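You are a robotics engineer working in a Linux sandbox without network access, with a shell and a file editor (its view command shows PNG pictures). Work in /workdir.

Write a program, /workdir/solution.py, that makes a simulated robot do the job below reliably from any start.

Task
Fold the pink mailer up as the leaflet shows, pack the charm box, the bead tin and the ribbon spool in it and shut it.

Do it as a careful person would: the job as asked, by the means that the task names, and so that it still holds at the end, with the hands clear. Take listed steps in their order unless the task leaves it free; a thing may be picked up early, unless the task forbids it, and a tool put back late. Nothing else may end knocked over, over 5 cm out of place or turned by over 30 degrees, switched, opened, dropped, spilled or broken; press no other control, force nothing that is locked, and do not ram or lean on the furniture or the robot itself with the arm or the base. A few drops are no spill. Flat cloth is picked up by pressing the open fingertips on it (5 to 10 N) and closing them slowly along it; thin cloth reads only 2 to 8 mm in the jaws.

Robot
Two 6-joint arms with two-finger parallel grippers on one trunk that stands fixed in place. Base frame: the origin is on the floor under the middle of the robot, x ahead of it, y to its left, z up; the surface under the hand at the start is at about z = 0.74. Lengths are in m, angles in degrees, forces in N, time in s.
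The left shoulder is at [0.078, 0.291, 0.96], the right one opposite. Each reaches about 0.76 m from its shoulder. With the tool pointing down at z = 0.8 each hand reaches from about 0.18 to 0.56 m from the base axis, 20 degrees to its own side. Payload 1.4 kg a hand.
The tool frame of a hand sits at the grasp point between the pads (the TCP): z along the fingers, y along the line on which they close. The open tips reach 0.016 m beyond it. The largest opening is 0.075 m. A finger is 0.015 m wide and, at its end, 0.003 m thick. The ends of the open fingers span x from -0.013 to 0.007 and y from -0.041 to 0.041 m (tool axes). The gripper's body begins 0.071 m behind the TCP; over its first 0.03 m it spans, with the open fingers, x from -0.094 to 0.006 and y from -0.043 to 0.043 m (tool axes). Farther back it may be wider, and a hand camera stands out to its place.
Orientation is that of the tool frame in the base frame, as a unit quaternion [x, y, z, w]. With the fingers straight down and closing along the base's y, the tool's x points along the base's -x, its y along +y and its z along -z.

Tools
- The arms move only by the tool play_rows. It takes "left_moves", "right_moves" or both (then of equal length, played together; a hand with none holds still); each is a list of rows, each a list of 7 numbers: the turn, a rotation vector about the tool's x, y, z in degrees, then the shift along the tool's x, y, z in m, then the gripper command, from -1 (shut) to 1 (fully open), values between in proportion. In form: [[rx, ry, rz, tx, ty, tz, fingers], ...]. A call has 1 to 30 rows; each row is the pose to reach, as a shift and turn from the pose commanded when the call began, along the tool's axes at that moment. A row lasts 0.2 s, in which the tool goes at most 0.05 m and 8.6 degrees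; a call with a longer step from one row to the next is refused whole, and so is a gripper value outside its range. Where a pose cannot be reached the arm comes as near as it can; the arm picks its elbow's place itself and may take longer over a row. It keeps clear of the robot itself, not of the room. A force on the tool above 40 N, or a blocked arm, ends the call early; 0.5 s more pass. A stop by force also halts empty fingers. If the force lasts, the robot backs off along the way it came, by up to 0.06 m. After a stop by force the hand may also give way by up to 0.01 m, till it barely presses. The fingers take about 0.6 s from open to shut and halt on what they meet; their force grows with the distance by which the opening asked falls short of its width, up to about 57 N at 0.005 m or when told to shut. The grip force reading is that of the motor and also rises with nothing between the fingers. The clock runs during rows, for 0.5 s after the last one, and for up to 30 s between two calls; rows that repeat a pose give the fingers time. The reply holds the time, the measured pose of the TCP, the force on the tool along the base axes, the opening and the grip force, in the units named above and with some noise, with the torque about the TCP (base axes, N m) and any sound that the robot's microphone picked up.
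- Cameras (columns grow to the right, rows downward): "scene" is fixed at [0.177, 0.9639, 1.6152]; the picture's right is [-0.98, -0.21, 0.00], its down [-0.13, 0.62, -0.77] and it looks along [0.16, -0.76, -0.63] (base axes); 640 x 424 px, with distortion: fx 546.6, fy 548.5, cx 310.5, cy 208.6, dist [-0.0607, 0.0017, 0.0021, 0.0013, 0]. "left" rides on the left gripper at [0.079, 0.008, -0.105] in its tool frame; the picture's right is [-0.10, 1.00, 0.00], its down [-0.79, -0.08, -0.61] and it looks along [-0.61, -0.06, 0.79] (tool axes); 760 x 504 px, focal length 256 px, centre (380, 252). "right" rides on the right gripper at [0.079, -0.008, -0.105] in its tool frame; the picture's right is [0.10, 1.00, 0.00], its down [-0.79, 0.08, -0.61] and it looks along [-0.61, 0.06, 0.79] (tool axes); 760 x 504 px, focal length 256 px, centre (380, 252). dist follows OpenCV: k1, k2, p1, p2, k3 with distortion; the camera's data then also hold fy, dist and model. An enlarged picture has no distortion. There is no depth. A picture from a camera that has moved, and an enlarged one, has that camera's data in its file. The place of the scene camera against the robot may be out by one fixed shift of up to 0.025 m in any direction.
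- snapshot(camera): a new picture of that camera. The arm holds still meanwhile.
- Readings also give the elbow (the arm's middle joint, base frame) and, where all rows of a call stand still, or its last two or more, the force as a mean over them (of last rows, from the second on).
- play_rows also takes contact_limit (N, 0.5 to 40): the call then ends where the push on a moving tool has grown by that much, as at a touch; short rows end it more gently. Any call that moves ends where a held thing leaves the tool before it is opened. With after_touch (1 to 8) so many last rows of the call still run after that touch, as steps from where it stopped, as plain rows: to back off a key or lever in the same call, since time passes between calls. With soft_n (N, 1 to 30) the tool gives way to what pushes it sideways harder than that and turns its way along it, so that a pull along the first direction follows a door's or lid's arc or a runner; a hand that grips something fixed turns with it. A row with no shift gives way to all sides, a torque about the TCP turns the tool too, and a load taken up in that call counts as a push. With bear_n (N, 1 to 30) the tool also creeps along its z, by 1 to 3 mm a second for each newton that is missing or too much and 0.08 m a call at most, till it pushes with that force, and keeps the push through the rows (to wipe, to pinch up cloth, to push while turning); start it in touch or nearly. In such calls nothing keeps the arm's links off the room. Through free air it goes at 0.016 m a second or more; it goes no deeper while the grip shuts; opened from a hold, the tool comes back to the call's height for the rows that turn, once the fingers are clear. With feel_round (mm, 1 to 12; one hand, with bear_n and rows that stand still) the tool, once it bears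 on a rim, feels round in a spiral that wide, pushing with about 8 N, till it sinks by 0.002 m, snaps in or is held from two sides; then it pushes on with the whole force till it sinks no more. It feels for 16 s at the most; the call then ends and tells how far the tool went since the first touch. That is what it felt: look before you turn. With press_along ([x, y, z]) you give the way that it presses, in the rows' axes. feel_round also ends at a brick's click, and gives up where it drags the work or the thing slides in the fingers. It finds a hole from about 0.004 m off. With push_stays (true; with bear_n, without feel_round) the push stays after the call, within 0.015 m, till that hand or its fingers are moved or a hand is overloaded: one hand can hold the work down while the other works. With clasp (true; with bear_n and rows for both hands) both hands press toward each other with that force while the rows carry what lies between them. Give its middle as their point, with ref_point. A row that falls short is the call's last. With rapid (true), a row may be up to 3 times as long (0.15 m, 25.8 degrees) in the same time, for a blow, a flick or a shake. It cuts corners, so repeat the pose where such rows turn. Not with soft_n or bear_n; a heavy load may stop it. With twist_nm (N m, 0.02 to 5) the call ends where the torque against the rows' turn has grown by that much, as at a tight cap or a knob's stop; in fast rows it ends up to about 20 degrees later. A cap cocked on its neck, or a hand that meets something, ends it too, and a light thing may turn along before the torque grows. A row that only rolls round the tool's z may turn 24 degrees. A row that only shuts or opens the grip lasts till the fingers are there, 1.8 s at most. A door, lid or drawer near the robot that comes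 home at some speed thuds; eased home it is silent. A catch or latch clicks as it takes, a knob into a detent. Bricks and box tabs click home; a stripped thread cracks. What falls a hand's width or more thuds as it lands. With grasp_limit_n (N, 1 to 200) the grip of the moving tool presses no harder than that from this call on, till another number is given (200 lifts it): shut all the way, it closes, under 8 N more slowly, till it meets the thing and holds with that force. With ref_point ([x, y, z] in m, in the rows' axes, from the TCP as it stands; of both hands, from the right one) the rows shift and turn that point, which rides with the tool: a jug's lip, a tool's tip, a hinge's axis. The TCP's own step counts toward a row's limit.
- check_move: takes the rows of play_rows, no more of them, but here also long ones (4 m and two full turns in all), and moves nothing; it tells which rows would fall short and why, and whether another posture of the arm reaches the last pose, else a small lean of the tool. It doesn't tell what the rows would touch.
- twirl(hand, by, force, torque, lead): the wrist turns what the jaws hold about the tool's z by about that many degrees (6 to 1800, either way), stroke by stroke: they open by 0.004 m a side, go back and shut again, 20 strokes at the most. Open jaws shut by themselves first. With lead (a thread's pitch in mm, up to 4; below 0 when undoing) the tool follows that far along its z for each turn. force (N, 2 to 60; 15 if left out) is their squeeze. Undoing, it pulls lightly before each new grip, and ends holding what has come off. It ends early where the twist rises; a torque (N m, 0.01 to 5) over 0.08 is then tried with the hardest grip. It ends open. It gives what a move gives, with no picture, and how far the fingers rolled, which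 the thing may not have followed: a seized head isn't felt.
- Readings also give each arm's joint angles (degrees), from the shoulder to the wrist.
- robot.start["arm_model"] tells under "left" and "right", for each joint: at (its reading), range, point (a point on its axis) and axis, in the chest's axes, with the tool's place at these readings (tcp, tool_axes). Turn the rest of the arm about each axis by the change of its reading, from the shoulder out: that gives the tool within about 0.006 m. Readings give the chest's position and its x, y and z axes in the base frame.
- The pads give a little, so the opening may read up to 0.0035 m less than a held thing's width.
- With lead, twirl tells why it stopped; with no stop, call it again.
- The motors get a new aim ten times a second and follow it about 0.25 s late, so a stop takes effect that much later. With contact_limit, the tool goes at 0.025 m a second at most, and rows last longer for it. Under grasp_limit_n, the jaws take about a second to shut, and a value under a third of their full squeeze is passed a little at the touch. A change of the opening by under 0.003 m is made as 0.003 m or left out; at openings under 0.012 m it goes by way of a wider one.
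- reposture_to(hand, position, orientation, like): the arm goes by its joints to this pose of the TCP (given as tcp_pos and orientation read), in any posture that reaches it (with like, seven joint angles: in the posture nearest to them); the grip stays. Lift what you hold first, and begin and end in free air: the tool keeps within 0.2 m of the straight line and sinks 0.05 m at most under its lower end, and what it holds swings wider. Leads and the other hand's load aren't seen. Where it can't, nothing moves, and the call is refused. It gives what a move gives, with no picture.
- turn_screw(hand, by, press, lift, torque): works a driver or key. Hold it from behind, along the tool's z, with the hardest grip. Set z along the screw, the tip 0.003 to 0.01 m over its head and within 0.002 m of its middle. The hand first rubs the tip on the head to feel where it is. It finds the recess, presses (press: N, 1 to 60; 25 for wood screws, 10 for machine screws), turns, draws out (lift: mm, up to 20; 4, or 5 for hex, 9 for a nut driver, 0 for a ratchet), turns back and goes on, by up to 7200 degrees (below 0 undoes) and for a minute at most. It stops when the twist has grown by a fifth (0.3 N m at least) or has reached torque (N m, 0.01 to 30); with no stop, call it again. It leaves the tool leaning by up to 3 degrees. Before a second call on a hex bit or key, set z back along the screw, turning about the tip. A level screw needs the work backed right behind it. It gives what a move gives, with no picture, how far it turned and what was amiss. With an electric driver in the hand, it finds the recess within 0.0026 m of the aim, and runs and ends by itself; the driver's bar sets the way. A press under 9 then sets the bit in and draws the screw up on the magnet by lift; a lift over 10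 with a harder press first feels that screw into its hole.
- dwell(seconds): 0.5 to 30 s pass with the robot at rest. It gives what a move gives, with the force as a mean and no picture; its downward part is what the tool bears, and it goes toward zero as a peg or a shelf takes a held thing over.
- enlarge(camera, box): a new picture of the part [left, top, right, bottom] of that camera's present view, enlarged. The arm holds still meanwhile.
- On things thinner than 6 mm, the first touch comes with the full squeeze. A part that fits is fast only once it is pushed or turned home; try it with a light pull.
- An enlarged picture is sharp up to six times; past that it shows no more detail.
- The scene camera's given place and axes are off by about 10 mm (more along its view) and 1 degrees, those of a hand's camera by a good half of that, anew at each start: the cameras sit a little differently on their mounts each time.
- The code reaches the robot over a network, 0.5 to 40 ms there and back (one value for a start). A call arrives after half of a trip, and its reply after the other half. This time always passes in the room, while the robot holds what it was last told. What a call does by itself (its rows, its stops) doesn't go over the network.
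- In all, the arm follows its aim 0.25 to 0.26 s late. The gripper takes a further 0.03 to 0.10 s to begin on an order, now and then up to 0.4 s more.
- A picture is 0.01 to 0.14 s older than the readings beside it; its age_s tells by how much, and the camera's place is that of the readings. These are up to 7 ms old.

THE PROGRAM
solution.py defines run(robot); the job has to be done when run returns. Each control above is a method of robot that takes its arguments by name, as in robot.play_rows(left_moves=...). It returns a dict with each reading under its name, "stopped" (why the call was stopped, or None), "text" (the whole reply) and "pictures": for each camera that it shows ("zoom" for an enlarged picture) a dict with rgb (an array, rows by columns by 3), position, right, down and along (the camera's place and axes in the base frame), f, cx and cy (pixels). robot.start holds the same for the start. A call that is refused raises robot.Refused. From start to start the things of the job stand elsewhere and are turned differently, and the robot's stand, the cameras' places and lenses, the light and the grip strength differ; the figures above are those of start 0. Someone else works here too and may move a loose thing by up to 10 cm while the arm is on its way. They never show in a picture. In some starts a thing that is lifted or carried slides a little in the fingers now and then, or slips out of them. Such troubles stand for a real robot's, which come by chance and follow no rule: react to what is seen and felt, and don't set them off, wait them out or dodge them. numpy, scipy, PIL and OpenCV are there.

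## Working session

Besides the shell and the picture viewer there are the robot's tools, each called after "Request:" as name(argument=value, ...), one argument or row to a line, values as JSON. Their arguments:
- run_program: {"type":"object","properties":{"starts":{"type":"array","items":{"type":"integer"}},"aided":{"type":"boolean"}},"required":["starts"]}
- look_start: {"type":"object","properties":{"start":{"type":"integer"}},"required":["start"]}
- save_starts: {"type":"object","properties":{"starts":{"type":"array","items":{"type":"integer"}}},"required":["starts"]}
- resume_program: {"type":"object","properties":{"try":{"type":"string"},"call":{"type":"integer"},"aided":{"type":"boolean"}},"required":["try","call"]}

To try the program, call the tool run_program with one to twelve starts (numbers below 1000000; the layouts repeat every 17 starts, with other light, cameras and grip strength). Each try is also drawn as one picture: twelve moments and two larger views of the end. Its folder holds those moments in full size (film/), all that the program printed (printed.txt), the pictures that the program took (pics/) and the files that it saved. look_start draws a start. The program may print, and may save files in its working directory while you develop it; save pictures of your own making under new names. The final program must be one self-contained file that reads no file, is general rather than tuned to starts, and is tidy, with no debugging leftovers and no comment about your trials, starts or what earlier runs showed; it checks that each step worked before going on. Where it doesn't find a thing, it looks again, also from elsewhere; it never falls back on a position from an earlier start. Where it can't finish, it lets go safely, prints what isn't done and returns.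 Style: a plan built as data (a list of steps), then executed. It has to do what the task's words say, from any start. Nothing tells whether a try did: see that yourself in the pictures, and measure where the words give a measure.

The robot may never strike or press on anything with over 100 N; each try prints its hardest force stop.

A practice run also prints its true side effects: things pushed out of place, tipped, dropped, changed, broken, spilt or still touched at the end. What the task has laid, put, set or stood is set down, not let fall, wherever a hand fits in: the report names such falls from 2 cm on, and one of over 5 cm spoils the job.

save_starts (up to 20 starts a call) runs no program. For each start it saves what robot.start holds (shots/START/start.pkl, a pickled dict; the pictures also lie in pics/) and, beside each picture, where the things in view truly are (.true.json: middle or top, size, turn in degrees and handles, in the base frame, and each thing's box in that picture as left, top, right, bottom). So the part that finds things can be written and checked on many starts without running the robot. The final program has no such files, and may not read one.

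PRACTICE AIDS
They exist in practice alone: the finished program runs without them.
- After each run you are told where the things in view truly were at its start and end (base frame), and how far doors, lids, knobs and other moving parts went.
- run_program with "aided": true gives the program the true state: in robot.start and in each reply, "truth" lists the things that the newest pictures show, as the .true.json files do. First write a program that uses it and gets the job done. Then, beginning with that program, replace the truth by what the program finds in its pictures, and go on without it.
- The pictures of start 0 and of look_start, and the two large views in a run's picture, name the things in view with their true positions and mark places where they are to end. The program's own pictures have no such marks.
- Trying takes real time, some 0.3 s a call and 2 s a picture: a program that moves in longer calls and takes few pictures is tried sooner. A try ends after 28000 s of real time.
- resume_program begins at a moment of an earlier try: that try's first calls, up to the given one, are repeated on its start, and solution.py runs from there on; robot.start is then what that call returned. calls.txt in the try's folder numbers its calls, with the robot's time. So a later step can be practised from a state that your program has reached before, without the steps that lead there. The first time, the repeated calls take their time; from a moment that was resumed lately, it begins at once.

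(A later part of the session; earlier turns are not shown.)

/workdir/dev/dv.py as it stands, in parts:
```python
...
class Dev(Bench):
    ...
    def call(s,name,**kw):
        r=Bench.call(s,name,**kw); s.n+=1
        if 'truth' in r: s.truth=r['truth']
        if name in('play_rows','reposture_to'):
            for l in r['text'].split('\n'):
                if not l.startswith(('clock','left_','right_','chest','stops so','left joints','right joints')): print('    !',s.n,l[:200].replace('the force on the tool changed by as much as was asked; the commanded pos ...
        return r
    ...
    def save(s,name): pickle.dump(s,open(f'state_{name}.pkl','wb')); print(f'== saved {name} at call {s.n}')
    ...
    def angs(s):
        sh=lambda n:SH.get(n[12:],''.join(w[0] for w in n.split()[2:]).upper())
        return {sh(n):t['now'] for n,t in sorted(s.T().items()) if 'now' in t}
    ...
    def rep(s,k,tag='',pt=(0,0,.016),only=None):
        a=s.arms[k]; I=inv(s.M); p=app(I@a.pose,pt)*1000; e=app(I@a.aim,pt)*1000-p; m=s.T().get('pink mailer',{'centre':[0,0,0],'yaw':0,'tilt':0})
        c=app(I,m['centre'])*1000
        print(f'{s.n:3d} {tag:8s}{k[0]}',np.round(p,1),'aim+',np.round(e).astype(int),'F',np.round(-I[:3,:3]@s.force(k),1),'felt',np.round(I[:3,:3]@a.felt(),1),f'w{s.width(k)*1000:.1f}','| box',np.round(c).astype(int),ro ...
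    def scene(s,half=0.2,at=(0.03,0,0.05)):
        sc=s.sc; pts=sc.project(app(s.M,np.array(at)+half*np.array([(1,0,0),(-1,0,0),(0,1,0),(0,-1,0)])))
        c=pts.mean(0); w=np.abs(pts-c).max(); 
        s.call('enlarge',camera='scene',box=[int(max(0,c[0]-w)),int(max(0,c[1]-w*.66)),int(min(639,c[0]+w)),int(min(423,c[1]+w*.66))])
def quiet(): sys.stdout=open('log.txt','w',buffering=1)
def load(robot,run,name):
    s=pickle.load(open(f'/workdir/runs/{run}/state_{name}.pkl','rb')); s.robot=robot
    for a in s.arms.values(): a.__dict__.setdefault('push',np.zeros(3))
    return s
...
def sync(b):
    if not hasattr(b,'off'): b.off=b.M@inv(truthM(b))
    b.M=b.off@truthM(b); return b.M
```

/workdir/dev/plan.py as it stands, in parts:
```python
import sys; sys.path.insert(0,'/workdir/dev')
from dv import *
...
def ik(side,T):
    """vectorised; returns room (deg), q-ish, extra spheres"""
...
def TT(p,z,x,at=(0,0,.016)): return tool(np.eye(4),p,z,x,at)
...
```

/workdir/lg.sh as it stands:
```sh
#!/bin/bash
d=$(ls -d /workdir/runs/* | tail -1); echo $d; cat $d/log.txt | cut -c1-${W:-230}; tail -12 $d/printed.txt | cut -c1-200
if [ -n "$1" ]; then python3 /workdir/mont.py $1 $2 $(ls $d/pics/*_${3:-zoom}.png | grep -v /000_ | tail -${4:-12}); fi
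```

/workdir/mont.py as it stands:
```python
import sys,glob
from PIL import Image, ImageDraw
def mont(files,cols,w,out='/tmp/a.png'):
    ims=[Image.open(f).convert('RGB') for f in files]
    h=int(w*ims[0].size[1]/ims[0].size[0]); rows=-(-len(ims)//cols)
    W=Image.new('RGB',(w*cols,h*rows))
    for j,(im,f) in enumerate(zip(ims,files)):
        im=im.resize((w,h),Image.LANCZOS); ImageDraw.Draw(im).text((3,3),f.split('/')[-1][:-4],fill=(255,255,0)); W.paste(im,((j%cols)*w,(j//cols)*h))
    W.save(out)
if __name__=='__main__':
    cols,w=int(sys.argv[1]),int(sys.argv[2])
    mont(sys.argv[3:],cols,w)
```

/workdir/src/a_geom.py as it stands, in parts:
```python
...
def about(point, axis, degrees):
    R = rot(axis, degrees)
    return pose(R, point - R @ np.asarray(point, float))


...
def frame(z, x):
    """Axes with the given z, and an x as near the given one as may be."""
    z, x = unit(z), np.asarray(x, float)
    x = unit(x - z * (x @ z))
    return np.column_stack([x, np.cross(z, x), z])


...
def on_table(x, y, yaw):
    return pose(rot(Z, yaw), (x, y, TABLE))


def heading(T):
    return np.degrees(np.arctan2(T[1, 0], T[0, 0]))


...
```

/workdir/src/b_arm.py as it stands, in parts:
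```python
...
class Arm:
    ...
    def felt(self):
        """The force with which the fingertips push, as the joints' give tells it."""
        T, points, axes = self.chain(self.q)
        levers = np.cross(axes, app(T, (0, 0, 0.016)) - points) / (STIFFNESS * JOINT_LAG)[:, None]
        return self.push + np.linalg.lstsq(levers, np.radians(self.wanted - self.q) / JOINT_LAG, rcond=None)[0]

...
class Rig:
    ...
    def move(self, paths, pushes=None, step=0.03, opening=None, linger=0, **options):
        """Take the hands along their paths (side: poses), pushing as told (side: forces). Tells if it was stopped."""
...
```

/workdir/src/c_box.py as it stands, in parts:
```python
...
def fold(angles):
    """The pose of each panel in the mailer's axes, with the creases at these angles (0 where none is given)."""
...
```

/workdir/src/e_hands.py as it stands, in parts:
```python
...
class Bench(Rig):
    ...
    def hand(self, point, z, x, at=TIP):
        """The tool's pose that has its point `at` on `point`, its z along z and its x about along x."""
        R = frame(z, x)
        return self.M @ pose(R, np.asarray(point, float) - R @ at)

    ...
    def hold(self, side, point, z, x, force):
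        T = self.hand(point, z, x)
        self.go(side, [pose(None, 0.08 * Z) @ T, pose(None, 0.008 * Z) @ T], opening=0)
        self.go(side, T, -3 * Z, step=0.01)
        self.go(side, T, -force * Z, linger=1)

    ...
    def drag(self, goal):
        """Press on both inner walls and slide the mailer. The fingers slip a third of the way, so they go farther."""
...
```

Request:
resume_program(
  try="024_start3",
  call=133,
  aided=true,
)

```text
start 3: the program ran to its end; ended at 198 s after 147 calls; force stops 0; side effects: order box is still touched; picture: runs/025_start3/film.png
truly, at the start (base frame, m): pink mailer middle [0.344, -0.135, 0.741], turned -83.0 degrees; charm box middle [0.335, 0.172, 0.752], turned -99.0 degrees; pink mailer inside top [0.348, -0.134, 0.743], turned -83.0 degrees; bead tin middle [0.422, 0.152, 0.752], turned -113.0 degrees; ribbon spool middle [0.51, 0.132, 0.752], turned -88.0 degrees; pink mailer front wall middle [0.255, -0.146, 0.741], turned to 0.0 degrees (shut 90.0, open 0.0); order tray middle [0.422, 0.152, 0.744], turned -103.0 degrees; pink mailer left outer wall middle [0.329, -0.01, 0.741], turned to -0.0 degrees (shut 90.0, open 0.0); pink mailer left front ear middle [0.242, -0.03, 0.741], turned to -0.0 degrees (shut 90.0, open 0.0); pink mailer back wall middle [0.434, -0.123, 0.741], turned to -0.0 degrees (shut 90.0, open 0.0); pink mailer left inner wall middle [0.321, 0.058, 0.741], turned to 0.0 degrees (shut 90.0, open 0.0); pink mailer right outer wall middle [0.36, -0.259, 0.741], turned to -0.0 degrees (shut 90.0, open 0.0); pink mailer right front ear middle [0.27, -0.261, 0.741], turned to -0.0 degrees (shut 90.0, open 0.0); pink mailer left wall top middle [0.325, 0.024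, 0.741], turned to 0.0 degrees (shut 90.0, open 0.0); pink mailer left back ear middle [0.419, -0.008, 0.741], turned to 0.0 degrees (shut 90.0, open 0.0); pink mailer right back ear middle [0.447, -0.239, 0.741], turned to 0.0 degrees (shut 90.0, open 0.0)
truly, at the end (base frame, m): pink mailer middle [0.38, -0.188, 0.741], turned -114.0 degrees; charm box middle [0.335, 0.172, 0.752], turned -99.0 degrees; pink mailer inside top [0.384, -0.189, 0.743], turned -114.0 degrees; bead tin middle [0.422, 0.152, 0.752], turned -113.0 degrees; ribbon spool middle [0.51, 0.132, 0.752], turned -88.0 degrees; pink mailer right inner wall middle [0.301, -0.365, 0.742], turned to -0.2 degrees (shut 90.0, open 0.0); pink mailer front wall middle [0.298, -0.151, 0.742], turned to 0.0 degrees (shut 90.0, open 0.0); pink mailer right wall top middle [0.315, -0.334, 0.742], turned to -0.2 degrees (shut 90.0, open 0.0); pink mailer left outer wall middle [0.431, -0.073, 0.742], turned to 0.0 degrees (shut 90.0, open 0.0); pink mailer left front ear middle [0.346, -0.045, 0.742], turned to 0.0 degrees (shut 90.0, open 0.0); pink mailer right outer wall middle [0.329, -0.302, 0.742], turned to 0.2 degrees (shut 90.0, open 0.0); pink mailer left wall top middle [0.446, -0.042, 0.742], turned to -0.0 degrees (shut 90.0, open 0.0); pink mailer right back ear middle [0.414, -0.33, 0.742], turned to 0.0 degrees (shut 90.0, open 0.0); pink mailer back wall middle [0.463, -0.225, 0.741], turned to -0.0 degrees (shut 90.0, open 0.0); pink mailer left back ear middle [0.509, -0.118, 0.742], turned to 0.0 degrees (shut 90.0, open 0.0); pink mailer left inner wall middle [0.46, -0.01, 0.742], turned to 0.1 degrees (shut 90.0, open 0.0)
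truly, parts that move: pink mailer front wall turns from 90 (shut) to 0 (open) degrees: 0 at the start, 0 to 0 on the way, 0 at the end; pink mailer left outer wall turns from 90 (shut) to 0 (open) degrees: -0 at the start, -0.1 to -0 on the way, 0 at the end; pink mailer left front ear turns from 90 (shut) to 0 (open) degrees: -0 at the start, -0 to -0 on the way, 0 at the end; pink mailer back wall turns from 90 (shut) to 0 (open) degrees: -0 at the start, -0 to -0 on the way, -0 at the end; pink mailer left inner wall turns from 90 (shut) to 0 (open) degrees: 0 at the start, 0 to 0.1 on the way, 0.1 at the end; pink mailer right outer wall turns from 90 (shut) to 0 (open) degrees: -0 at the start, -0 to 10.4 on the way, 0.2 at the end; pink mailer right front ear turns from 90 (shut) to 0 (open) degrees: -0 at the start, -0 to -0 on the way, 0 at the end; pink mailer left wall top turns from 90 (shut) to 0 (open) degrees: 0 at the start, 0 to 0 on the way, -0 at the end
```

```bash
cd /workdir; ./lg.sh
```

```text
/workdir/runs/025_start3
t4 press2 N2.2 tip [-230.1    0.6] [-226.2    0.4] [-226.7    0.4]:  5(+1.3) 15(+1.9) 20(+2.1) 26(+2.3) 34(+2.8) 40(+2.9) felt [ 0.3  2.7 -0.2] 10 8 7
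     rest {}
t4 press15 N2.2 tip [-230.     0.7] [-226.1    0.6] [-227.3   -0.8]:  5(+0.9) 14(+1.5) 20(+1.6) 27(+2.0) 34(+2.6) 40(+2.6) felt [ 0.2  2.7 -0.7] 10 7 7
     rest {}
t8 press2 N2.2 tip [-228.3    0.5] [-226.2    0.9] [-226.7    0.9]:  6(+1.9) 14(+1.8) 20(+2.1) 27(+2.5) 34(+3.0) 40(+3.1) felt [ 0.2  2.9 -0.8] 10 7 7
     rest {}
t8 press15 N2.2 tip [-230.4    0.7] [-227.7    0.6] [-228.7   -0.6]:  5(+1.4) 13(+1.6) 20(+2.1) 27(+2.1) 34(+2.4) 41(+3.1) felt [ 0.1  2.8 -1. ] 10 8 7
     rest {}
t14 press2 N2.2 tip [-230.7    1.2] [-228.7    1.2] [-229.3    1.1]:  5(+2.0) 14(+2.4) 21(+2.3) 28(+3.1) 34(+3.1) 43(+42.6) felt [ 0.3  0.7 -0.1] 0 0 0
     rest {}
t14 press15 N2.2 tip [-229.    1.] [-226.9    1.1] [-228.8   -0.3]:  4(+2.1) 13(+2.2) 20(+2.8) 26(+3.1) 33(+3.1) 41(+3.6) felt [ 0.3  3.  -0.8] 9 8 7
     rest {}
```

```bash
cd /workdir; cat > solution.py <<'E'
import sys; sys.path.insert(0,'/workdir/dev')
from dv import *
def run(robot):
    quiet(); b=load(robot,'024_start3','held'); b.call('dwell',seconds=0.5); M=sync(b)
    w=0.06; at=(0,-w/2,0.016); E=np.array([0.185,-0.1347,0]); n=-Y
    b.go('right',b.hand(E+.02*n+.1*Z,-Z,-X,at),opening=w)
    t=5; N=3.8
    H=lambda p,t=t:b.hand(p,-Z*cos(t)-n*sin(t),-X,at)
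    b.go('right',[H(E+.01*n+.03*Z),H(E+.007*n+.006*Z)],linger=1)
    b.go('right',[H(E+.006*n)]*2,[0*Z,-2*Z],step=.01); b.rep('right','down',at)
    b.go('right',H(E),b.vec(-3*n-2*Z),step=.01); b.rep('right','slid',at)
    b.go('right',H(E),b.vec(-N*n-8*Z),linger=1); b.rep('right','press',at)
    for h,d in ((0,0),(8,0),(16,.5),(24,1),(32,3),(38,6),(44,10),(48,15),(50,20),(50,26)):
        p=E+np.array([-.13*(1-cos(h*.2)),d/1000,h/1000]); P=min(h/30,1)
        b.go('right',H(p,t+d*.4),b.vec(-N*n+P*Z),step=.01); b.rep('right',f'h{h}',at)
        if h>16 and b.angs()['RLW']<1: break
    b.go('right',H(p+.04*n)); b.rep('right','off',at); b.save('wing')
E
```

```text
(no output)
```

Request:
resume_program(
  try="024_start3",
  call=133,
  aided=true,
)

```text
start 3: the program ran to its end; ended at 146 s after 21 calls; force stops 0; side effects: order box is still touched; picture: runs/026_start3/film.png
truly, at the start (base frame, m): pink mailer middle [0.344, -0.135, 0.741], turned -83.0 degrees; charm box middle [0.335, 0.172, 0.752], turned -99.0 degrees; pink mailer inside top [0.348, -0.134, 0.743], turned -83.0 degrees; bead tin middle [0.422, 0.152, 0.752], turned -113.0 degrees; ribbon spool middle [0.51, 0.132, 0.752], turned -88.0 degrees; pink mailer front wall middle [0.255, -0.146, 0.741], turned to 0.0 degrees (shut 90.0, open 0.0); order tray middle [0.422, 0.152, 0.744], turned -103.0 degrees; pink mailer left outer wall middle [0.329, -0.01, 0.741], turned to -0.0 degrees (shut 90.0, open 0.0); pink mailer left front ear middle [0.242, -0.03, 0.741], turned to -0.0 degrees (shut 90.0, open 0.0); pink mailer back wall middle [0.434, -0.123, 0.741], turned to -0.0 degrees (shut 90.0, open 0.0); pink mailer left inner wall middle [0.321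, 0.058, 0.741], turned to 0.0 degrees (shut 90.0, open 0.0); pink mailer right outer wall middle [0.36, -0.259, 0.741], turned to -0.0 degrees (shut 90.0, open 0.0); pink mailer right front ear middle [0.27, -0.261, 0.741], turned to -0.0 degrees (shut 90.0, open 0.0); pink mailer left wall top middle [0.325, 0.024, 0.741], turned to 0.0 degrees (shut 90.0, open 0.0); pink mailer left back ear middle [0.419, -0.008, 0.741], turned to 0.0 degrees (shut 90.0, open 0.0); pink mailer right back ear middle [0.447, -0.239, 0.741], turned to 0.0 degrees (shut 90.0, open 0.0)
truly, at the end (base frame, m): pink mailer middle [0.381, -0.187, 0.741], turned -113.0 degrees; charm box middle [0.335, 0.172, 0.752], turned -99.0 degrees; pink mailer inside top [0.385, -0.189, 0.743], turned -113.0 degrees; bead tin middle [0.422, 0.152, 0.752], turned -113.0 degrees; ribbon spool middle [0.51, 0.132, 0.752], turned -88.0 degrees; pink mailer right lid wing middle [0.506, -0.355, 0.742], turned to 0.8 degrees (shut 90.0, open 0.0); pink mailer front wall middle [0.298, -0.152, 0.742], turned to 0.0 degrees (shut 90.0, open 0.0); pink mailer left outer wall middle [0.43, -0.072, 0.742], turned to 0.0 degrees (shut 90.0, open 0.0); pink mailer left front ear middle [0.345, -0.045, 0.742], turned to 0.0 degrees (shut 90.0, open 0.0); pink mailer right back ear middle [0.418, -0.329, 0.742], turned to 0.0 degrees (shut 90.0, open 0.0); pink mailer left wall top middle [0.444, -0.04, 0.742], turned to -0.0 degrees (shut 90.0, open 0.0); pink mailer back wall middle [0.465, -0.223, 0.741], turned to -0.0 degrees (shut 90.0, open 0.0); pink mailer left back ear middle [0.509, -0.115, 0.742], turned to 0.0 degrees (shut 90.0, open 0.0); pink mailer left inner wall middle [0.458, -0.009, 0.742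], turned to 0.1 degrees (shut 90.0, open 0.0); pink mailer lid middle [0.546, -0.258, 0.742], turned to 0.0 degrees (shut 90.0, open 0.0); pink mailer right outer wall middle [0.332, -0.302, 0.742], turned to 0.0 degrees (shut 90.0, open 0.0)
truly, parts that move: pink mailer front wall turns from 90 (shut) to 0 (open) degrees: 0 at the start, 0 to 0 on the way, 0 at the end; pink mailer left outer wall turns from 90 (shut) to 0 (open) degrees: -0 at the start, -0 to -0 on the way, 0 at the end; pink mailer left front ear turns from 90 (shut) to 0 (open) degrees: -0 at the start, -0 to -0 on the way, 0 at the end; pink mailer back wall turns from 90 (shut) to 0 (open) degrees: -0 at the start, -0 to 0.1 on the way, -0 at the end; pink mailer left inner wall turns from 90 (shut) to 0 (open) degrees: 0 at the start, 0 to 0.1 on the way, 0.1 at the end; pink mailer right outer wall turns from 90 (shut) to 0 (open) degrees: -0 at the start, -0 to -0 on the way, 0 at the end; pink mailer right front ear turns from 90 (shut) to 0 (open) degrees: -0 at the start, -0 to -0 on the way, 0 at the end; pink mailer left wall top turns from 90 (shut) to 0 (open) degrees: 0 at the start, 0 to 0 on the way, -0 at the end
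```

```bash
cd /workdir; ./lg.sh
```

```text
/workdir/runs/026_start3
140 down    r [ 183.7 -142.     0.5] aim+ [1 1 0] F [ 0.4 -0.1 -5. ] felt [-0.  -0.1 -1.6] w59.9 | box [3 7 1] 1 0 
142 slid    r [ 184.3 -134.     0.9] aim+ [ 1 -1 -1] F [ 1.4  3.9 -2.6] felt [ 0.1  2.7 -2.9] w60.2 | box [3 7 1] 1 0 
144 press   r [ 184.  -134.2   -0.4] aim+ [ 1 -1  0] F [ 1.3  4.3 -6.6] felt [ 0.2  3.5 -7.5] w60.2 | box [3 7 1] 1 0 
146 h0      r [ 185.  -132.9    1.3] aim+ [ 0 -2 -1] F [-1.1  2.9 -1.1] felt [ 0.3  3.5 -0.7] w60.2 | box [4 7 1] 1 0 
148 h8      r [ 185.4 -131.5    5.1] aim+ [-1 -3  3] F [-2.2  2.9  0.3] felt [0.2 3.1 0.8] w60.2 | box [3 8 1] 1 0 RLW=3
150 h16     r [ 185.6 -115.3   17.3] aim+ [ -1 -19  -1] F [ 0.5 -0.6  0.5] felt [ 0.4  0.7 -0.6] w59.9 | box [3 8 1] 2 0 
152 h24     r [ 186.1 -112.4   24.6] aim+ [ -2 -21  -1] F [-1.4  0.4  1.2] felt [ 0.5  0.4 -0.3] w59.9 | box [3 8 1] 2 0 
154 off     r [ 182.4 -173.    20.5] aim+ [ 2 -1  4] F [-2.8  0.   0. ] felt [-0.2 -0.2  1.4] w59.9 | box [3 8 1] 2 0 
== saved wing at call 154
```

```bash
cd /workdir; cat > solution.py <<'E'
import sys; sys.path.insert(0,'/workdir/dev')
from dv import *
def run(robot):
    quiet(); b=load(robot,'023_start3','canon'); b.call('dwell',seconds=0.5); M=sync(b)
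    G=on_table(.35,-.2,22)
    for _ in range(2):
        b.drag(G); M=sync(b); print(M[:2,3].round(3),round(heading(M),1))
    b.move(PARKED); b.save('h22')
    b.hold('right',(.165,-.03,.003),(0,.2,-1),(0,-1,0),25); b.rep('right','hold'); b.save('held')
    w=0.07; at=(0,w/2,0.016); E=np.array([0.185,0.1347,0]); n=Y
    b.go('left',b.hand(E+.02*n+.1*Z,-Z-.1*n,-X,at),opening=w)
    def trial(t,N,press,angles):
        H=lambda p,t=t:b.hand(p,-Z*cos(t)-n*sin(t),-X,at)
        b.go('left',[H(E+.01*n+.03*Z),H(E+.007*n+.006*Z)],linger=1)
        b.go('left',[H(E+.006*n)]*2,[0*Z,-2*Z],step=.01); z0=b.tip('left',at)
        b.go('left',H(E),b.vec(-3*n-2*Z),step=.01); z1=b.tip('left',at)
        b.go('left',H(E),b.vec(-N*n-press*Z),linger=1); z2=b.tip('left',at)
        s=f't{t} press{press} N{N} tip {np.round(z0*1000,1)} {np.round(z1*1000,1)} {np.round(z2*1000,1)}: '
        for a in angles:
            A=about(np.array([0,.0823,.0015]),X,a); P=2*min(a/16,1)
            b.go('left',H(app(A,E)),b.vec(A[:3,:3]@(-N*n+P*Z)),step=.01); g=b.angs()['LLW']
            p=b.tip('left',at)*1000; h=52.4*sin(g)
            s+=f' {p[2]:.0f}({p[2]-h:+.1f},u{p[0]:.0f})'
            if p[2]-h>8: break
        print(s,'felt',np.round(b.arms['left'].felt()@b.M[:3,:3],1),round(g))
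        b.go('left',H(app(A,E)+.02*n)); b.rep('left','rest',at)
    for t,N,press in ((5,6,2),(5,8,2),(5,8,8),(9,8,4),(2,8,4)): trial(t,N,press,(5,10,15))
    trial(5,8,4,(5,10,15,20,30,40,50)); b.scene()
E
```

```text
(no output)
```

Request:
resume_program(
  try="023_start3",
  call=110,
  aided=true,
)

```text
start 3: the program crashed; ended at 137 s after 25 calls; force stops 0; side effects: order box lid is still touched; picture: runs/027_start3/film.png
truly, at the start (base frame, m): pink mailer middle [0.344, -0.135, 0.741], turned -83.0 degrees; charm box middle [0.335, 0.172, 0.752], turned -99.0 degrees; pink mailer inside top [0.348, -0.134, 0.743], turned -83.0 degrees; bead tin middle [0.422, 0.152, 0.752], turned -113.0 degrees; ribbon spool middle [0.51, 0.132, 0.752], turned -88.0 degrees; pink mailer front wall middle [0.255, -0.146, 0.741], turned to 0.0 degrees (shut 90.0, open 0.0); order tray middle [0.422, 0.152, 0.744], turned -103.0 degrees; pink mailer left outer wall middle [0.329, -0.01, 0.741], turned to -0.0 degrees (shut 90.0, open 0.0); pink mailer left front ear middle [0.242, -0.03, 0.741], turned to -0.0 degrees (shut 90.0, open 0.0); pink mailer back wall middle [0.434, -0.123, 0.741], turned to -0.0 degrees (shut 90.0, open 0.0); pink mailer left inner wall middle [0.321, 0.058, 0.741], turned to 0.0 degrees (shut 90.0, open 0.0); pink mailer right outer wall middle [0.36, -0.259, 0.741], turned to -0.0 degrees (shut 90.0, open 0.0); pink mailer right front ear middle [0.27, -0.261, 0.741], turned to -0.0 degrees (shut 90.0, open 0.0); pink mailer left wall top middle [0.325, 0.024, 0.741], turned to 0.0 degrees (shut 90.0, open 0.0); pink mailer left back ear middle [0.419, -0.008, 0.741], turned to 0.0 degrees (shut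 90.0, open 0.0); pink mailer right back ear middle [0.447, -0.239, 0.741], turned to 0.0 degrees (shut 90.0, open 0.0)
truly, at the end (base frame, m): pink mailer middle [0.362, -0.192, 0.742], turned -69.0 degrees; charm box middle [0.335, 0.172, 0.752], turned -99.0 degrees; pink mailer inside top [0.366, -0.191, 0.743], turned -69.0 degrees; bead tin middle [0.422, 0.152, 0.752], turned -113.0 degrees; ribbon spool middle [0.51, 0.132, 0.752], turned -88.0 degrees; pink mailer lid middle [0.529, -0.127, 0.741], turned to 0.0 degrees (shut 90.0, open 0.0); pink mailer right lid wing middle [0.568, -0.225, 0.742], turned to 0.1 degrees (shut 90.0, open 0.0); pink mailer back wall middle [0.447, -0.159, 0.741], turned to -0.0 degrees (shut 90.0, open 0.0); pink mailer tuck flap middle [0.609, -0.097, 0.741], turned to 0.0 degrees (shut 90.0, open 0.0); pink mailer right back ear middle [0.487, -0.268, 0.742], turned to 0.0 degrees (shut 90.0, open 0.0); pink mailer left lid wing middle [0.492, -0.029, 0.742], turned to 0.0 degrees (shut 90.0, open 0.0); pink mailer left back ear middle [0.403, -0.052, 0.742], turned to 0.0 degrees (shut 90.0, open 0.0); pink mailer right outer wall middle [0.407, -0.309, 0.742], turned to 0.0 degrees (shut 90.0, open 0.0); pink mailer right wall top middle [0.42, -0.341, 0.742], turned to -0.0 degrees (shut 90.0, open 0.0); pink mailer right inner wall middle [0.432, -0.373, 0.742], turned to 0.0 degrees (shut 90.0, open 0.0); pink mailer left outer wall middle [0.317, -0.075, 0.742], turned to -0.0 degrees (shut 90.0, open 0.0)
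truly, parts that move: pink mailer front wall turns from 90 (shut) to 0 (open) degrees: 0 at the start, 0 to 0 on the way, 0 at the end; pink mailer left outer wall turns from 90 (shut) to 0 (open) degrees: -0 at the start, -0.1 to -0 on the way, -0 at the end; pink mailer left front ear turns from 90 (shut) to 0 (open) degrees: -0 at the start, -0 to -0 on the way, 0 at the end; pink mailer back wall turns from 90 (shut) to 0 (open) degrees: -0 at the start, -0 to -0 on the way, -0 at the end; pink mailer left inner wall turns from 90 (shut) to 0 (open) degrees: 0 at the start, 0 to 0.1 on the way, 0 at the end; pink mailer right outer wall turns from 90 (shut) to 0 (open) degrees: -0 at the start, -0.1 to -0 on the way, 0 at the end; pink mailer right front ear turns from 90 (shut) to 0 (open) degrees: -0 at the start, -0 to -0 on the way, 0 at the end; pink mailer left wall top turns from 90 (shut) to 0 (open) degrees: 0 at the start, 0 to 0 on the way, -0 at the end
Traceback (most recent call last):
  File "solution.py", line 11, in run
    b.go('left',b.hand(E+.02*n+.1*Z,-Z-.1*n,-X,at),opening=w)
    ~~~~^^^^^^^^^^^^^^^^^^^^^^^^^^^^^^^^^^^^^^^^^^^^^^^^^^^^^
  File "/workdir/src/b_arm.py", line 192, in go
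    return self.move({side: path}, {side: push}, **options)
           ~~~~~~~~~^^^^^^^^^^^^^^^^^^^^^^^^^^^^^^^^^^^^^^^
  File "/workdir/src/b_arm.py", line 151, in move
    plans = {side: self.plan_rows(self.arms[side], np.reshape(path, (-1, 4, 4)), (pushes or {}).get(side, 0.0), step)
                   ~~~~~~~~~~~~~~^^^^^^^^^^^^^^^^^^^^^^^^^^^^^^^^^^^^^^^^^^^^^^^^^^^^^^^^^^^^^^^^^^^^^^^^^^^^^^^^^^^^
  File "/workdir/src/b_arm.py", line 141, in plan_rows
    raise Trouble(f"the {arm.side} hand cannot reach {np.round(goal[:3, 3], 3)}")
dv.Trouble: the left hand cannot reach [ 0.487 -0.018  0.859]
```

```bash
cd /workdir; ./lg.sh 1 640
```

```text
/workdir/runs/027_start3
[ 0.369 -0.19 ] 17.7
[ 0.356 -0.197] 20.7
== saved h22 at call 129
135 hold    r [158.8 -31.3  -3.1] aim+ [6 1 6] F [ -0.   -0.3 -25. ] felt [ -0.    0.1 -22.5] w0.0 | box [7 3 2] 0 0 
== saved held at call 135
  File "solution.py", line 11, in run
    b.go('left',b.hand(E+.02*n+.1*Z,-Z-.1*n,-X,at),opening=w)
    ~~~~^^^^^^^^^^^^^^^^^^^^^^^^^^^^^^^^^^^^^^^^^^^^^^^^^^^^^
  File "/workdir/src/b_arm.py", line 192, in go
    return self.move({side: path}, {side: push}, **options)
           ~~~~~~~~~^^^^^^^^^^^^^^^^^^^^^^^^^^^^^^^^^^^^^^^
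  File "/workdir/src/b_arm.py", line 151, in move
    plans = {side: self.plan_rows(self.arms[side], np.reshape(path, (-1, 4, 4)), (pushes or {}).get(side, 0.0), step)
                   ~~~~~~~~~~~~~~^^^^^^^^^^^^^^^^^^^^^^^^^^^^^^^^^^^^^^^^^^^^^^^^^^^^^^^^^^^^^^^^^^^^^^^^^^^^^^^^^^^^
  File "/workdir/src/b_arm.py", line 141, in plan_rows
    raise Trouble(f"the {arm.side} hand cannot reach {np.round(goal[:3, 3], 3)}")
dv.Trouble: the left hand cannot reach [ 0.487 -0.018  0.859]ls: cannot access '/workdir/runs/027_start3/pics/*_zoom.png': No such file or directory
Traceback (most recent call last):
  File "/workdir/mont.py", line 12, in <module>
    mont(sys.argv[3:],cols,w)
    ~~~~^^^^^^^^^^^^^^^^^^^^^
  File "/workdir/mont.py", line 5, in mont
    h=int(w*ims[0].size[1]/ims[0].size[0]); rows=-(-len(ims)//cols)
            ~~~^^^
IndexError: list index out of range
```

```bash
cd /workdir; cat > /tmp/p1.py <<'E'
import sys; sys.path.insert(0,'/workdir/dev')
from plan import *
for M in [on_table(.356,-.197,21),on_table(.34,-.23,25),on_table(.34,-.16,20),on_table(.34,-.16,10),on_table(.34,-.22,35)]:
  print(M[:2,3],round(heading(M)))
  for x,sg in((-X,1),(X,-1)):
    print('  x',x[0],[(t,l,[int(ik('left',(M@TT((.18,.1347,h),(-Z*cos(t)-Y*sin(t))*cos(l)+X*sin(l),x,(0,sg*.035,.016)))[None])[0][0]) for h in(0,.05)]) for t,l in((5,0),(5,10),(5,20),(10,0),(10,10))])
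E
python3 /tmp/p1.py
```

```text
[ 0.356 -0.197] 21
  x -1.0 [(5, 0, [-30, -30]), (5, 10, [0, -12]), (5, 20, [18, 14]), (10, 0, [-13, -30]), (10, 10, [16, 11])]
  x 1.0 [(5, 0, [0, 0]), (5, 10, [3, 3]), (5, 20, [6, 6]), (10, 0, [0, 0]), (10, 10, [3, 3])]
[ 0.34 -0.23] 25
  x -1.0 [(5, 0, [-30, -30]), (5, 10, [6, -1]), (5, 20, [19, 14]), (10, 0, [6, 0]), (10, 10, [21, 16])]
  x 1.0 [(5, 0, [9, 9]), (5, 10, [12, 12]), (5, 20, [15, 15]), (10, 0, [8, 8]), (10, 10, [12, 12])]
[ 0.34 -0.16] 20
  x -1.0 [(5, 0, [3, -4]), (5, 10, [23, 19]), (5, 20, [36, 33]), (10, 0, [17, 12]), (10, 10, [33, 29])]
  x 1.0 [(5, 0, [-2, -2]), (5, 10, [0, 0]), (5, 20, [3, 3]), (10, 0, [-3, -3]), (10, 10, [0, 0])]
[ 0.34 -0.16] 10
  x -1.0 [(5, 0, [-30, -30]), (5, 10, [-12, -30]), (5, 20, [19, 15]), (10, 0, [-30, -30]), (10, 10, [8, 2])]
  x 1.0 [(5, 0, [-12, -12]), (5, 10, [-9, -9]), (5, 20, [-8, -8]), (10, 0, [-13, -13]), (10, 10, [-10, -10])]
[ 0.34 -0.22] 35
  x -1.0 [(5, 0, [26, 23]), (5, 10, [33, 29]), (5, 20, [37, 34]), (10, 0, [37, 34]), (10, 10, [43, 39])]
  x 1.0 [(5, 0, [19, 19]), (5, 10, [23, 23]), (5, 20, [27, 27]), (10, 0, [19, 19]), (10, 10, [23, 23])]
```

```bash
cd /workdir; cat dev/layouts.py; python3 dev/layouts.py; ls -t /tmp/*.png | head -3
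```

```text
import sys,json; sys.path.insert(0,'/workdir/dev')
from dv import *
LAY=[]
for i in range(17):
    d={}
    for f in glob.glob(f'/workdir/shots/{i}/pics/*.true.json'):
        for t in json.load(open(f))['things']: d[t['name']]=t
    m=d['pink mailer']; M=on_table(*m['centre'][:2],m['yaw']+90); LAY.append((M,d))
if __name__=='__main__':
    ims=[]
    for i,(M,d) in enumerate(LAY):
        t=d.get('order tray'); 
        print(i,np.round(M[:2,3],3),round(heading(M)),'tray',t and (t['centre'][:2],t['yaw']+90),'in M',t and np.round(app(inv(M),t['centre'])[:2],3),[ (n,x['centre'][:2]) for n,x in d.items() if 'mailer' not in n and n not in('order tray','charm box','bead tin','ribbon spool')][:2])
        st=pickle.load(open(f'/workdir/shots/{i}/start.pkl','rb')); p=Picture(st['pictures']['scene'])
        xs=np.arange(0.95,0.0,-0.003); ys=np.arange(0.45,-0.7,-0.003)
        im=p.from_above(p.rgb,on_table(0,0,0),xs,ys).transpose(1,0,2).astype(np.uint8).copy()
        px=lambda P:np.c_[(0.45-P[:,1])/0.003,(0.95-P[:,0])/0.003].astype(np.int32)
        cv2.polylines(im,[px(app(M,np.c_[OUTLINE,0*OUTLINE[:,0]]))],True,(255,255,0))
        cv2.polylines(im,[px(np.array([(0.16,.45),(0.16,-.45)]))],False,(255,0,0))
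        for y in(.3,-.3): cv2.circle(im,tuple(px(np.array([(0.06,y)]))[0].tolist()),int(.53/.003),(0,255,0))
        cv2.putText(im,str(i),(3,20),0,.7,(255,255,255),2); ims.append(im)
    ims+=[ims[0]*0]*3
    cv2.imwrite('/tmp/a.png',np.vstack([np.hstack(ims[k:k+5]) for k in range(0,20,5)])[...,::-1])
0 [ 0.296 -0.156] -8 tray ([0.372, 0.225], 5.0) in M [0.022 0.388] []
1 [ 0.409 -0.252] 27 tray ([0.466, 0.11], 5.0) in M [0.215 0.297] []
2 [ 0.325 -0.088] -32 tray None in M None []
3 [ 0.344 -0.135] 7 tray ([0.422, 0.152], -13.0) in M [0.112 0.275] []
4 [ 0.441 -0.286] -29 tray None in M None []
5 [ 0.421 -0.225] -24 tray None in M None []
6 [ 0.297 -0.157] -7 tray ([0.34, 0.211], -6.0) in M [-0.002  0.37 ] []
7 [ 0.389 -0.14 ] 5 tray ([0.392, 0.172], 6.0) in M [0.03  0.311] []
8 [ 0.428 -0.105] 25 tray ([0.445, 0.246], -4.0) in M [0.164 0.311] []
9 [ 0.285 -0.196] 5 tray ([0.356, 0.168], -15.0) in M [0.102 0.356] []
10 [ 0.352 -0.097] -17 tray ([0.363, 0.201], 173.0) in M [-0.077  0.288] []
11 [ 0.421 -0.144] 16 tray ([0.464, 0.154], -12.0) in M [0.123 0.275] []
12 [ 0.434 -0.154] -30 tray None in M None []
13 [ 0.325 -0.124] -15 tray ([0.337, 0.195], 1.0) in M [-0.071  0.311] []
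14 [ 0.275 -0.115] -37 tray None in M None []
15 [ 0.35  -0.231] 5 tray None in M None []
16 [ 0.284 -0.196] -17 tray ([0.355, 0.154], 3.0) in M [-0.034  0.355] []
/tmp/a.png
/tmp/o11.png
/tmp/o10.png
```

View /tmp/a.png

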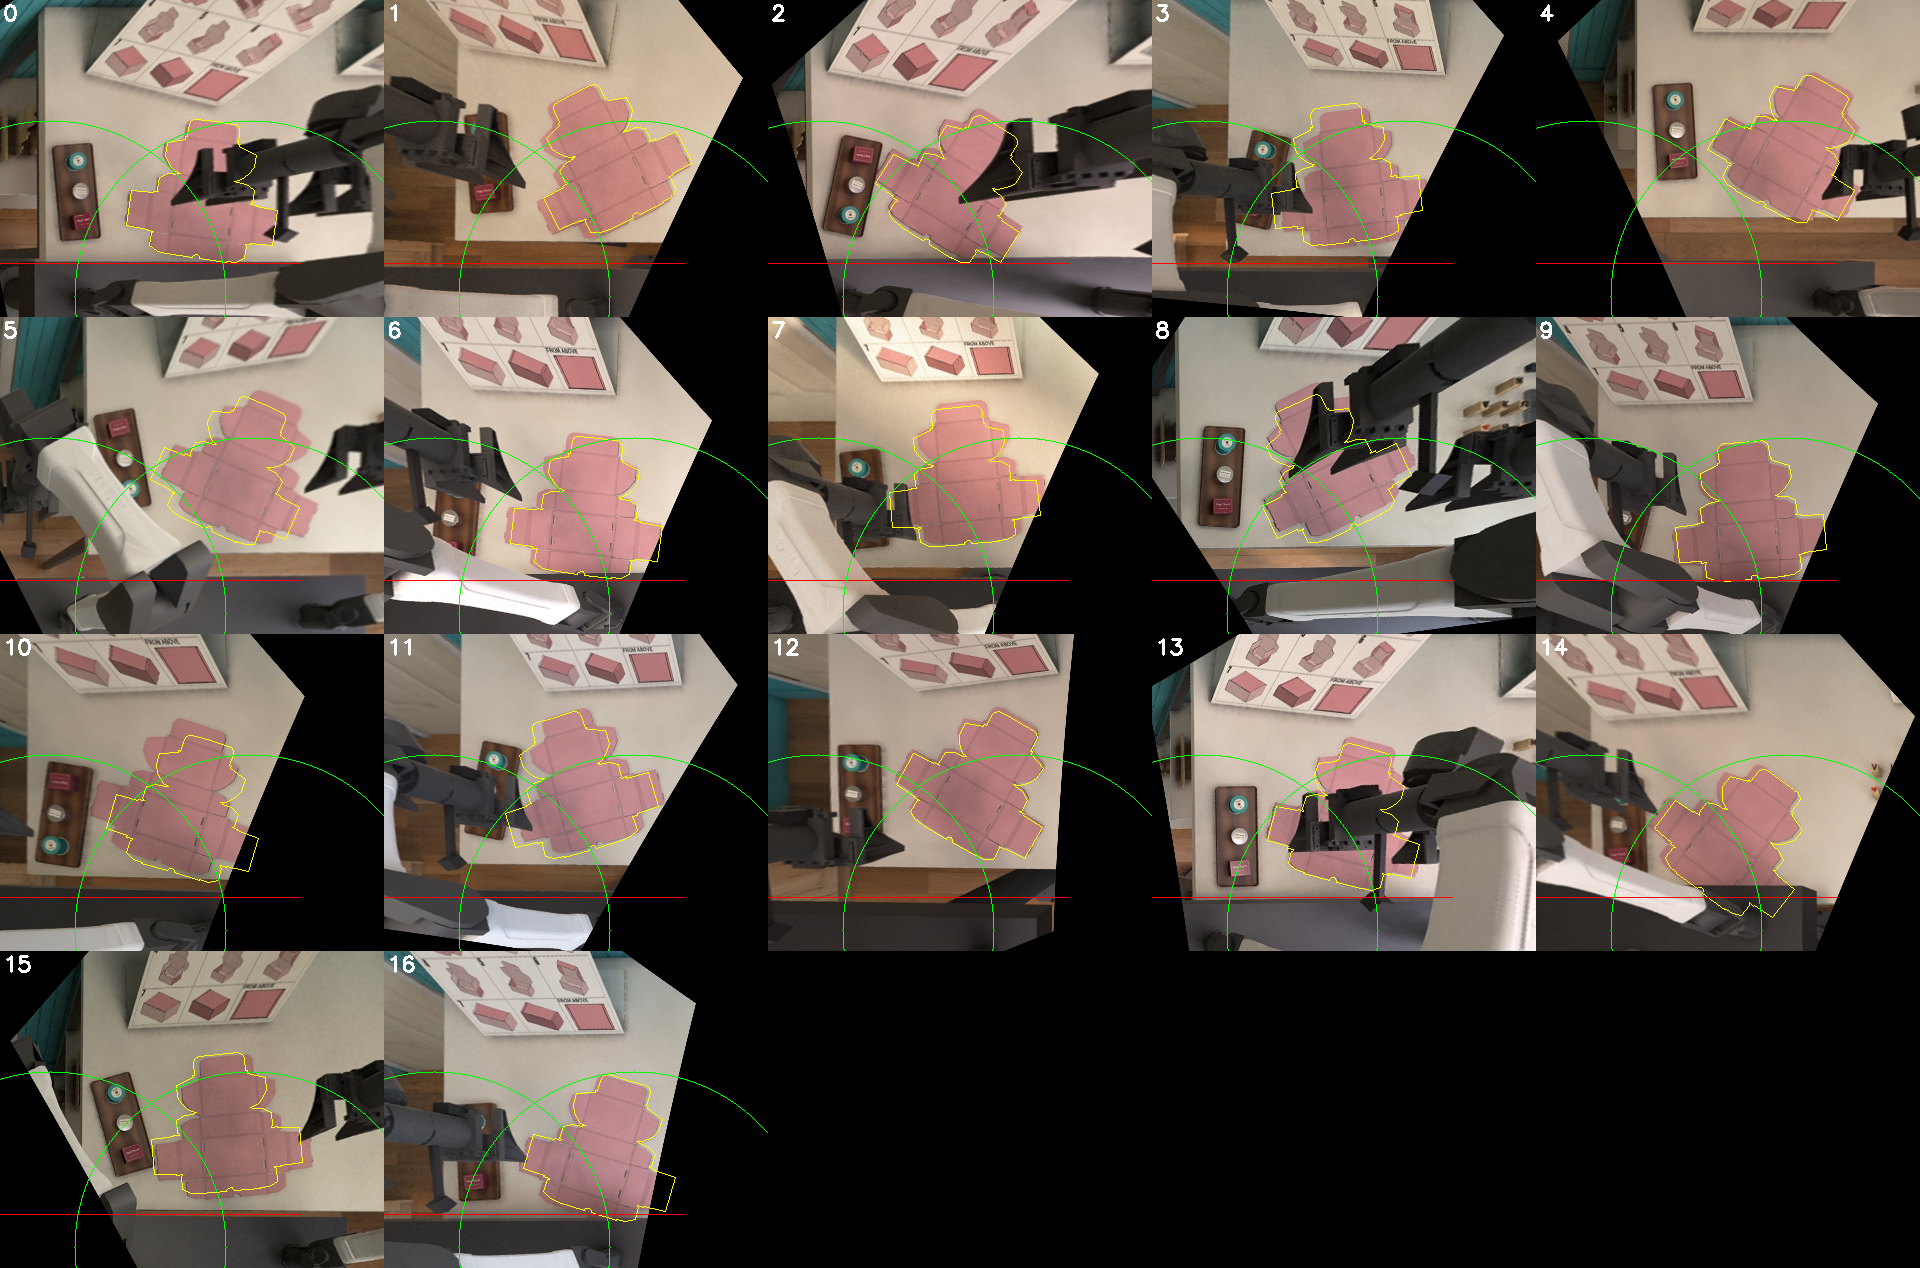

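```bash
cd /workdir; cat > solution.py <<'E'
import sys; sys.path.insert(0,'/workdir/dev')
from dv import *
def run(robot):
    quiet(); b=load(robot,'024_start3','held'); b.call('dwell',seconds=0.5); M=sync(b)
    n=np.array([.945,-.328,0]); s=np.cross(Z,n); w=.07; E=np.array([.2162,-.115,0]); HL=b.arms['left'].aim
    def trial(t,l,N,press,angles):
        z=(-Z*cos(t)-n*sin(t))*cos(l)+s*sin(l); sg=np.sign(frame(z,-s)[:,1]@n); at=(.005*(l>3),sg*w/2,.016)
        H=lambda p:b.hand(p,z,-s,at)
        both=lambda T,f,**k:b.move({'right':T,'left':HL},{'right':b.vec(f),'left':b.vec(-16*Z-0.6*np.array(f)*(1,1,0))},**k)
        b.go('right',[H(E+.01*n+.04*Z),H(E+.007*n+.006*Z)],linger=1,opening=w)
        b.go('right',[H(E+.006*n)]*2,[0*Z,-2*Z],step=.01); z0=b.tip('right',at)
        b.go('right',H(E),b.vec(-3*n-2*Z),step=.01); z1=b.tip('right',at)
        both(H(E),-N*n-press*Z,linger=1); z2=b.tip('right',at)
        o=f't{t} l{l} press{press} N{N} tip {np.round(z0*1000,1)} {np.round(z1*1000,1)} {np.round(z2*1000,1)}: '
        for a in angles:
            A=about(np.array([.095,0,.0015]),-Y,a); P=1.6*min(a/22,1)
            both(H(app(A,E)),A[:3,:3]@(-N*n+P*Z),step=.01); g=b.angs()
            F=fold({'back wall':g['BW'],'lid':g['LID'],'right lid wing':g['RLW']})['right lid wing']@inv(PANELS['right lid wing'].flat)
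            p=b.tip('right',at)*1000; h=app(F,E)[2]*1000
            o+=f' {p[2]:.0f}({p[2]-h:+.1f})'
            if p[2]-h>8: break
        print(o,'felt',np.round(b.arms['right'].felt()@b.M[:3,:3],1),round(g['BW']),round(g['LID']),round(g['RLW']))
        both(H(app(A,E)+.015*n),np.zeros(3)); b.rep('right','rest',at)
    for t,l,N,press in ((5,10,5,4),(5,10,8,4),(8,20,8,4),(5,20,8,4)): trial(t,l,N,press,(4,8,12,16,20))
    trial(5,10,8,4,(5,10,15,20,25,30,40,50,60)); b.scene()
E
```

```text
(no output)
```

Request:
resume_program(
  try="024_start3",
  call=133,
  aided=true,
)

```text
start 3: the program crashed; ended at 145 s after 21 calls; force stops 0; side effects: order box is still touched; order box right dust is still touched; picture: runs/028_start3/film.png
truly, at the start (base frame, m): pink mailer middle [0.344, -0.135, 0.741], turned -83.0 degrees; charm box middle [0.335, 0.172, 0.752], turned -99.0 degrees; pink mailer inside top [0.348, -0.134, 0.743], turned -83.0 degrees; bead tin middle [0.422, 0.152, 0.752], turned -113.0 degrees; ribbon spool middle [0.51, 0.132, 0.752], turned -88.0 degrees; pink mailer front wall middle [0.255, -0.146, 0.741], turned to 0.0 degrees (shut 90.0, open 0.0); order tray middle [0.422, 0.152, 0.744], turned -103.0 degrees; pink mailer left outer wall middle [0.329, -0.01, 0.741], turned to -0.0 degrees (shut 90.0, open 0.0); pink mailer left front ear middle [0.242, -0.03, 0.741], turned to -0.0 degrees (shut 90.0, open 0.0); pink mailer back wall middle [0.434, -0.123, 0.741], turned to -0.0 degrees (shut 90.0, open 0.0); pink mailer left inner wall middle [0.321, 0.058, 0.741], turned to 0.0 degrees (shut 90.0, open 0.0); pink mailer right outer wall middle [0.36, -0.259, 0.741], turned to -0.0 degrees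 (shut 90.0, open 0.0); pink mailer right front ear middle [0.27, -0.261, 0.741], turned to -0.0 degrees (shut 90.0, open 0.0); pink mailer left wall top middle [0.325, 0.024, 0.741], turned to 0.0 degrees (shut 90.0, open 0.0); pink mailer left back ear middle [0.419, -0.008, 0.741], turned to 0.0 degrees (shut 90.0, open 0.0); pink mailer right back ear middle [0.447, -0.239, 0.741], turned to 0.0 degrees (shut 90.0, open 0.0)
truly, at the end (base frame, m): pink mailer middle [0.38, -0.188, 0.741], turned -114.0 degrees; charm box middle [0.335, 0.172, 0.752], turned -99.0 degrees; pink mailer inside top [0.384, -0.189, 0.743], turned -114.0 degrees; bead tin middle [0.422, 0.152, 0.752], turned -113.0 degrees; ribbon spool middle [0.51, 0.132, 0.752], turned -88.0 degrees; pink mailer right lid wing middle [0.498, -0.356, 0.769], turned to 6.3 degrees (shut 90.0, open 0.0); pink mailer front wall middle [0.298, -0.151, 0.742], turned to 0.0 degrees (shut 90.0, open 0.0); pink mailer left outer wall middle [0.431, -0.074, 0.742], turned to 0.0 degrees (shut 90.0, open 0.0); pink mailer left front ear middle [0.346, -0.045, 0.742], turned to 0.0 degrees (shut 90.0, open 0.0); pink mailer right back ear middle [0.414, -0.33, 0.746], turned to 0.0 degrees (shut 90.0, open 0.0); pink mailer lid middle [0.541, -0.26, 0.766], turned to 7.2 degrees (shut 90.0, open 0.0); pink mailer left wall top middle [0.446, -0.042, 0.742], turned to -0.0 degrees (shut 90.0, open 0.0); pink mailer back wall middle [0.463, -0.225, 0.746], turned to 8.5 degrees (shut 90.0, open 0.0); pink mailer tuck flap middle [0.616, -0.293, 0.789], turned to 0.0 degrees (shut 90.0, open 0.0); pink mailer left back ear middle [0.509, -0.118, 0.746], turned to 0.0 degrees (shut 90.0, open 0.0); pink mailer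 left inner wall middle [0.46, -0.01, 0.742], turned to 0.1 degrees (shut 90.0, open 0.0)
truly, parts that move: pink mailer front wall turns from 90 (shut) to 0 (open) degrees: 0 at the start, 0 to 0 on the way, 0 at the end; pink mailer left outer wall turns from 90 (shut) to 0 (open) degrees: -0 at the start, -0 to -0 on the way, 0 at the end; pink mailer left front ear turns from 90 (shut) to 0 (open) degrees: -0 at the start, -0 to -0 on the way, 0 at the end; pink mailer back wall turns from 90 (shut) to 0 (open) degrees: -0 at the start, -0 to 8.5 on the way, 8.5 at the end; pink mailer left inner wall turns from 90 (shut) to 0 (open) degrees: 0 at the start, 0 to 0.1 on the way, 0.1 at the end; pink mailer right outer wall turns from 90 (shut) to 0 (open) degrees: -0 at the start, -0 to -0 on the way, 0 at the end; pink mailer right front ear turns from 90 (shut) to 0 (open) degrees: -0 at the start, -0 to -0 on the way, 0 at the end; pink mailer left wall top turns from 90 (shut) to 0 (open) degrees: 0 at the start, 0 to 0 on the way, -0 at the end
Traceback (most recent call last):
  File "solution.py", line 24, in run
    for t,l,N,press in ((5,10,5,4),(5,10,8,4),(8,20,8,4),(5,20,8,4)): trial(t,l,N,press,(4,8,12,16,20))
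                                                                      ~~~~~^^^^^^^^^^^^^^^^^^^^^^^^^^^^
  File "solution.py", line 23, in trial
    both(H(app(A,E)+.015*n),np.zeros(3)); b.rep('right','rest',at)
    ~~~~^^^^^^^^^^^^^^^^^^^^^^^^^^^^^^^^
  File "solution.py", line 9, in <lambda>
    both=lambda T,f,**k:b.move({'right':T,'left':HL},{'right':b.vec(f),'left':b.vec(-16*Z-0.6*np.array(f)*(1,1,0))},**k)
                        ~~~~~~^^^^^^^^^^^^^^^^^^^^^^^^^^^^^^^^^^^^^^^^^^^^^^^^^^^^^^^^^^^^^^^^^^^^^^^^^^^^^^^^^^^^^^^^^^
  File "/workdir/src/b_arm.py", line 164, in move
    stopped = self.call("play_rows", **moves, **options)["stopped"]
              ~~~~~~~~~^^^^^^^^^^^^^^^^^^^^^^^^^^^^^^^^^
  File "/workdir/dev/dv.py", line 8, in call
    r=Bench.call(s,name,**kw); s.n+=1
  File "/workdir/src/b_arm.py", line 118, in call
    reply = getattr(self.robot, name)(**arguments)
Refused: row 1 steps farther than a row can; nothing moved
```

```bash
cd /workdir; ./lg.sh 1 640
```

```text
/workdir/runs/028_start3
t5 l10 press4 N5 tip [ 222.7 -119.6    0.9] [ 215.8 -117.6    0.4] [ 214.5 -117.3   -0.1]:  6(+1.6) 14(+1.3) 23(+1.4) 32(+1.2) 40(+1.3) felt [-5.3  1.5  0.9] 8 7 6
    stopped = self.call("play_rows", **moves, **options)["stopped"]
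              ~~~~~~~~~^^^^^^^^^^^^^^^^^^^^^^^^^^^^^^^^^
  File "/workdir/dev/dv.py", line 8, in call
    r=Bench.call(s,name,**kw); s.n+=1
  File "/workdir/src/b_arm.py", line 118, in call
    reply = getattr(self.robot, name)(**arguments)
           ~~~~~~~~~~~~^^
Refused: row 1 steps farther than a row can; nothing movedls: cannot access '/workdir/runs/028_start3/pics/*_zoom.png': No such file or directory
Traceback (most recent call last):
  File "/workdir/mont.py", line 12, in <module>
    mont(sys.argv[3:],cols,w)
    ~~~~^^^^^^^^^^^^^^^^^^^^^
  File "/workdir/mont.py", line 5, in mont
    h=int(w*ims[0].size[1]/ims[0].size[0]); rows=-(-len(ims)//cols)
            ~~~^^^
IndexError: list index out of range
```

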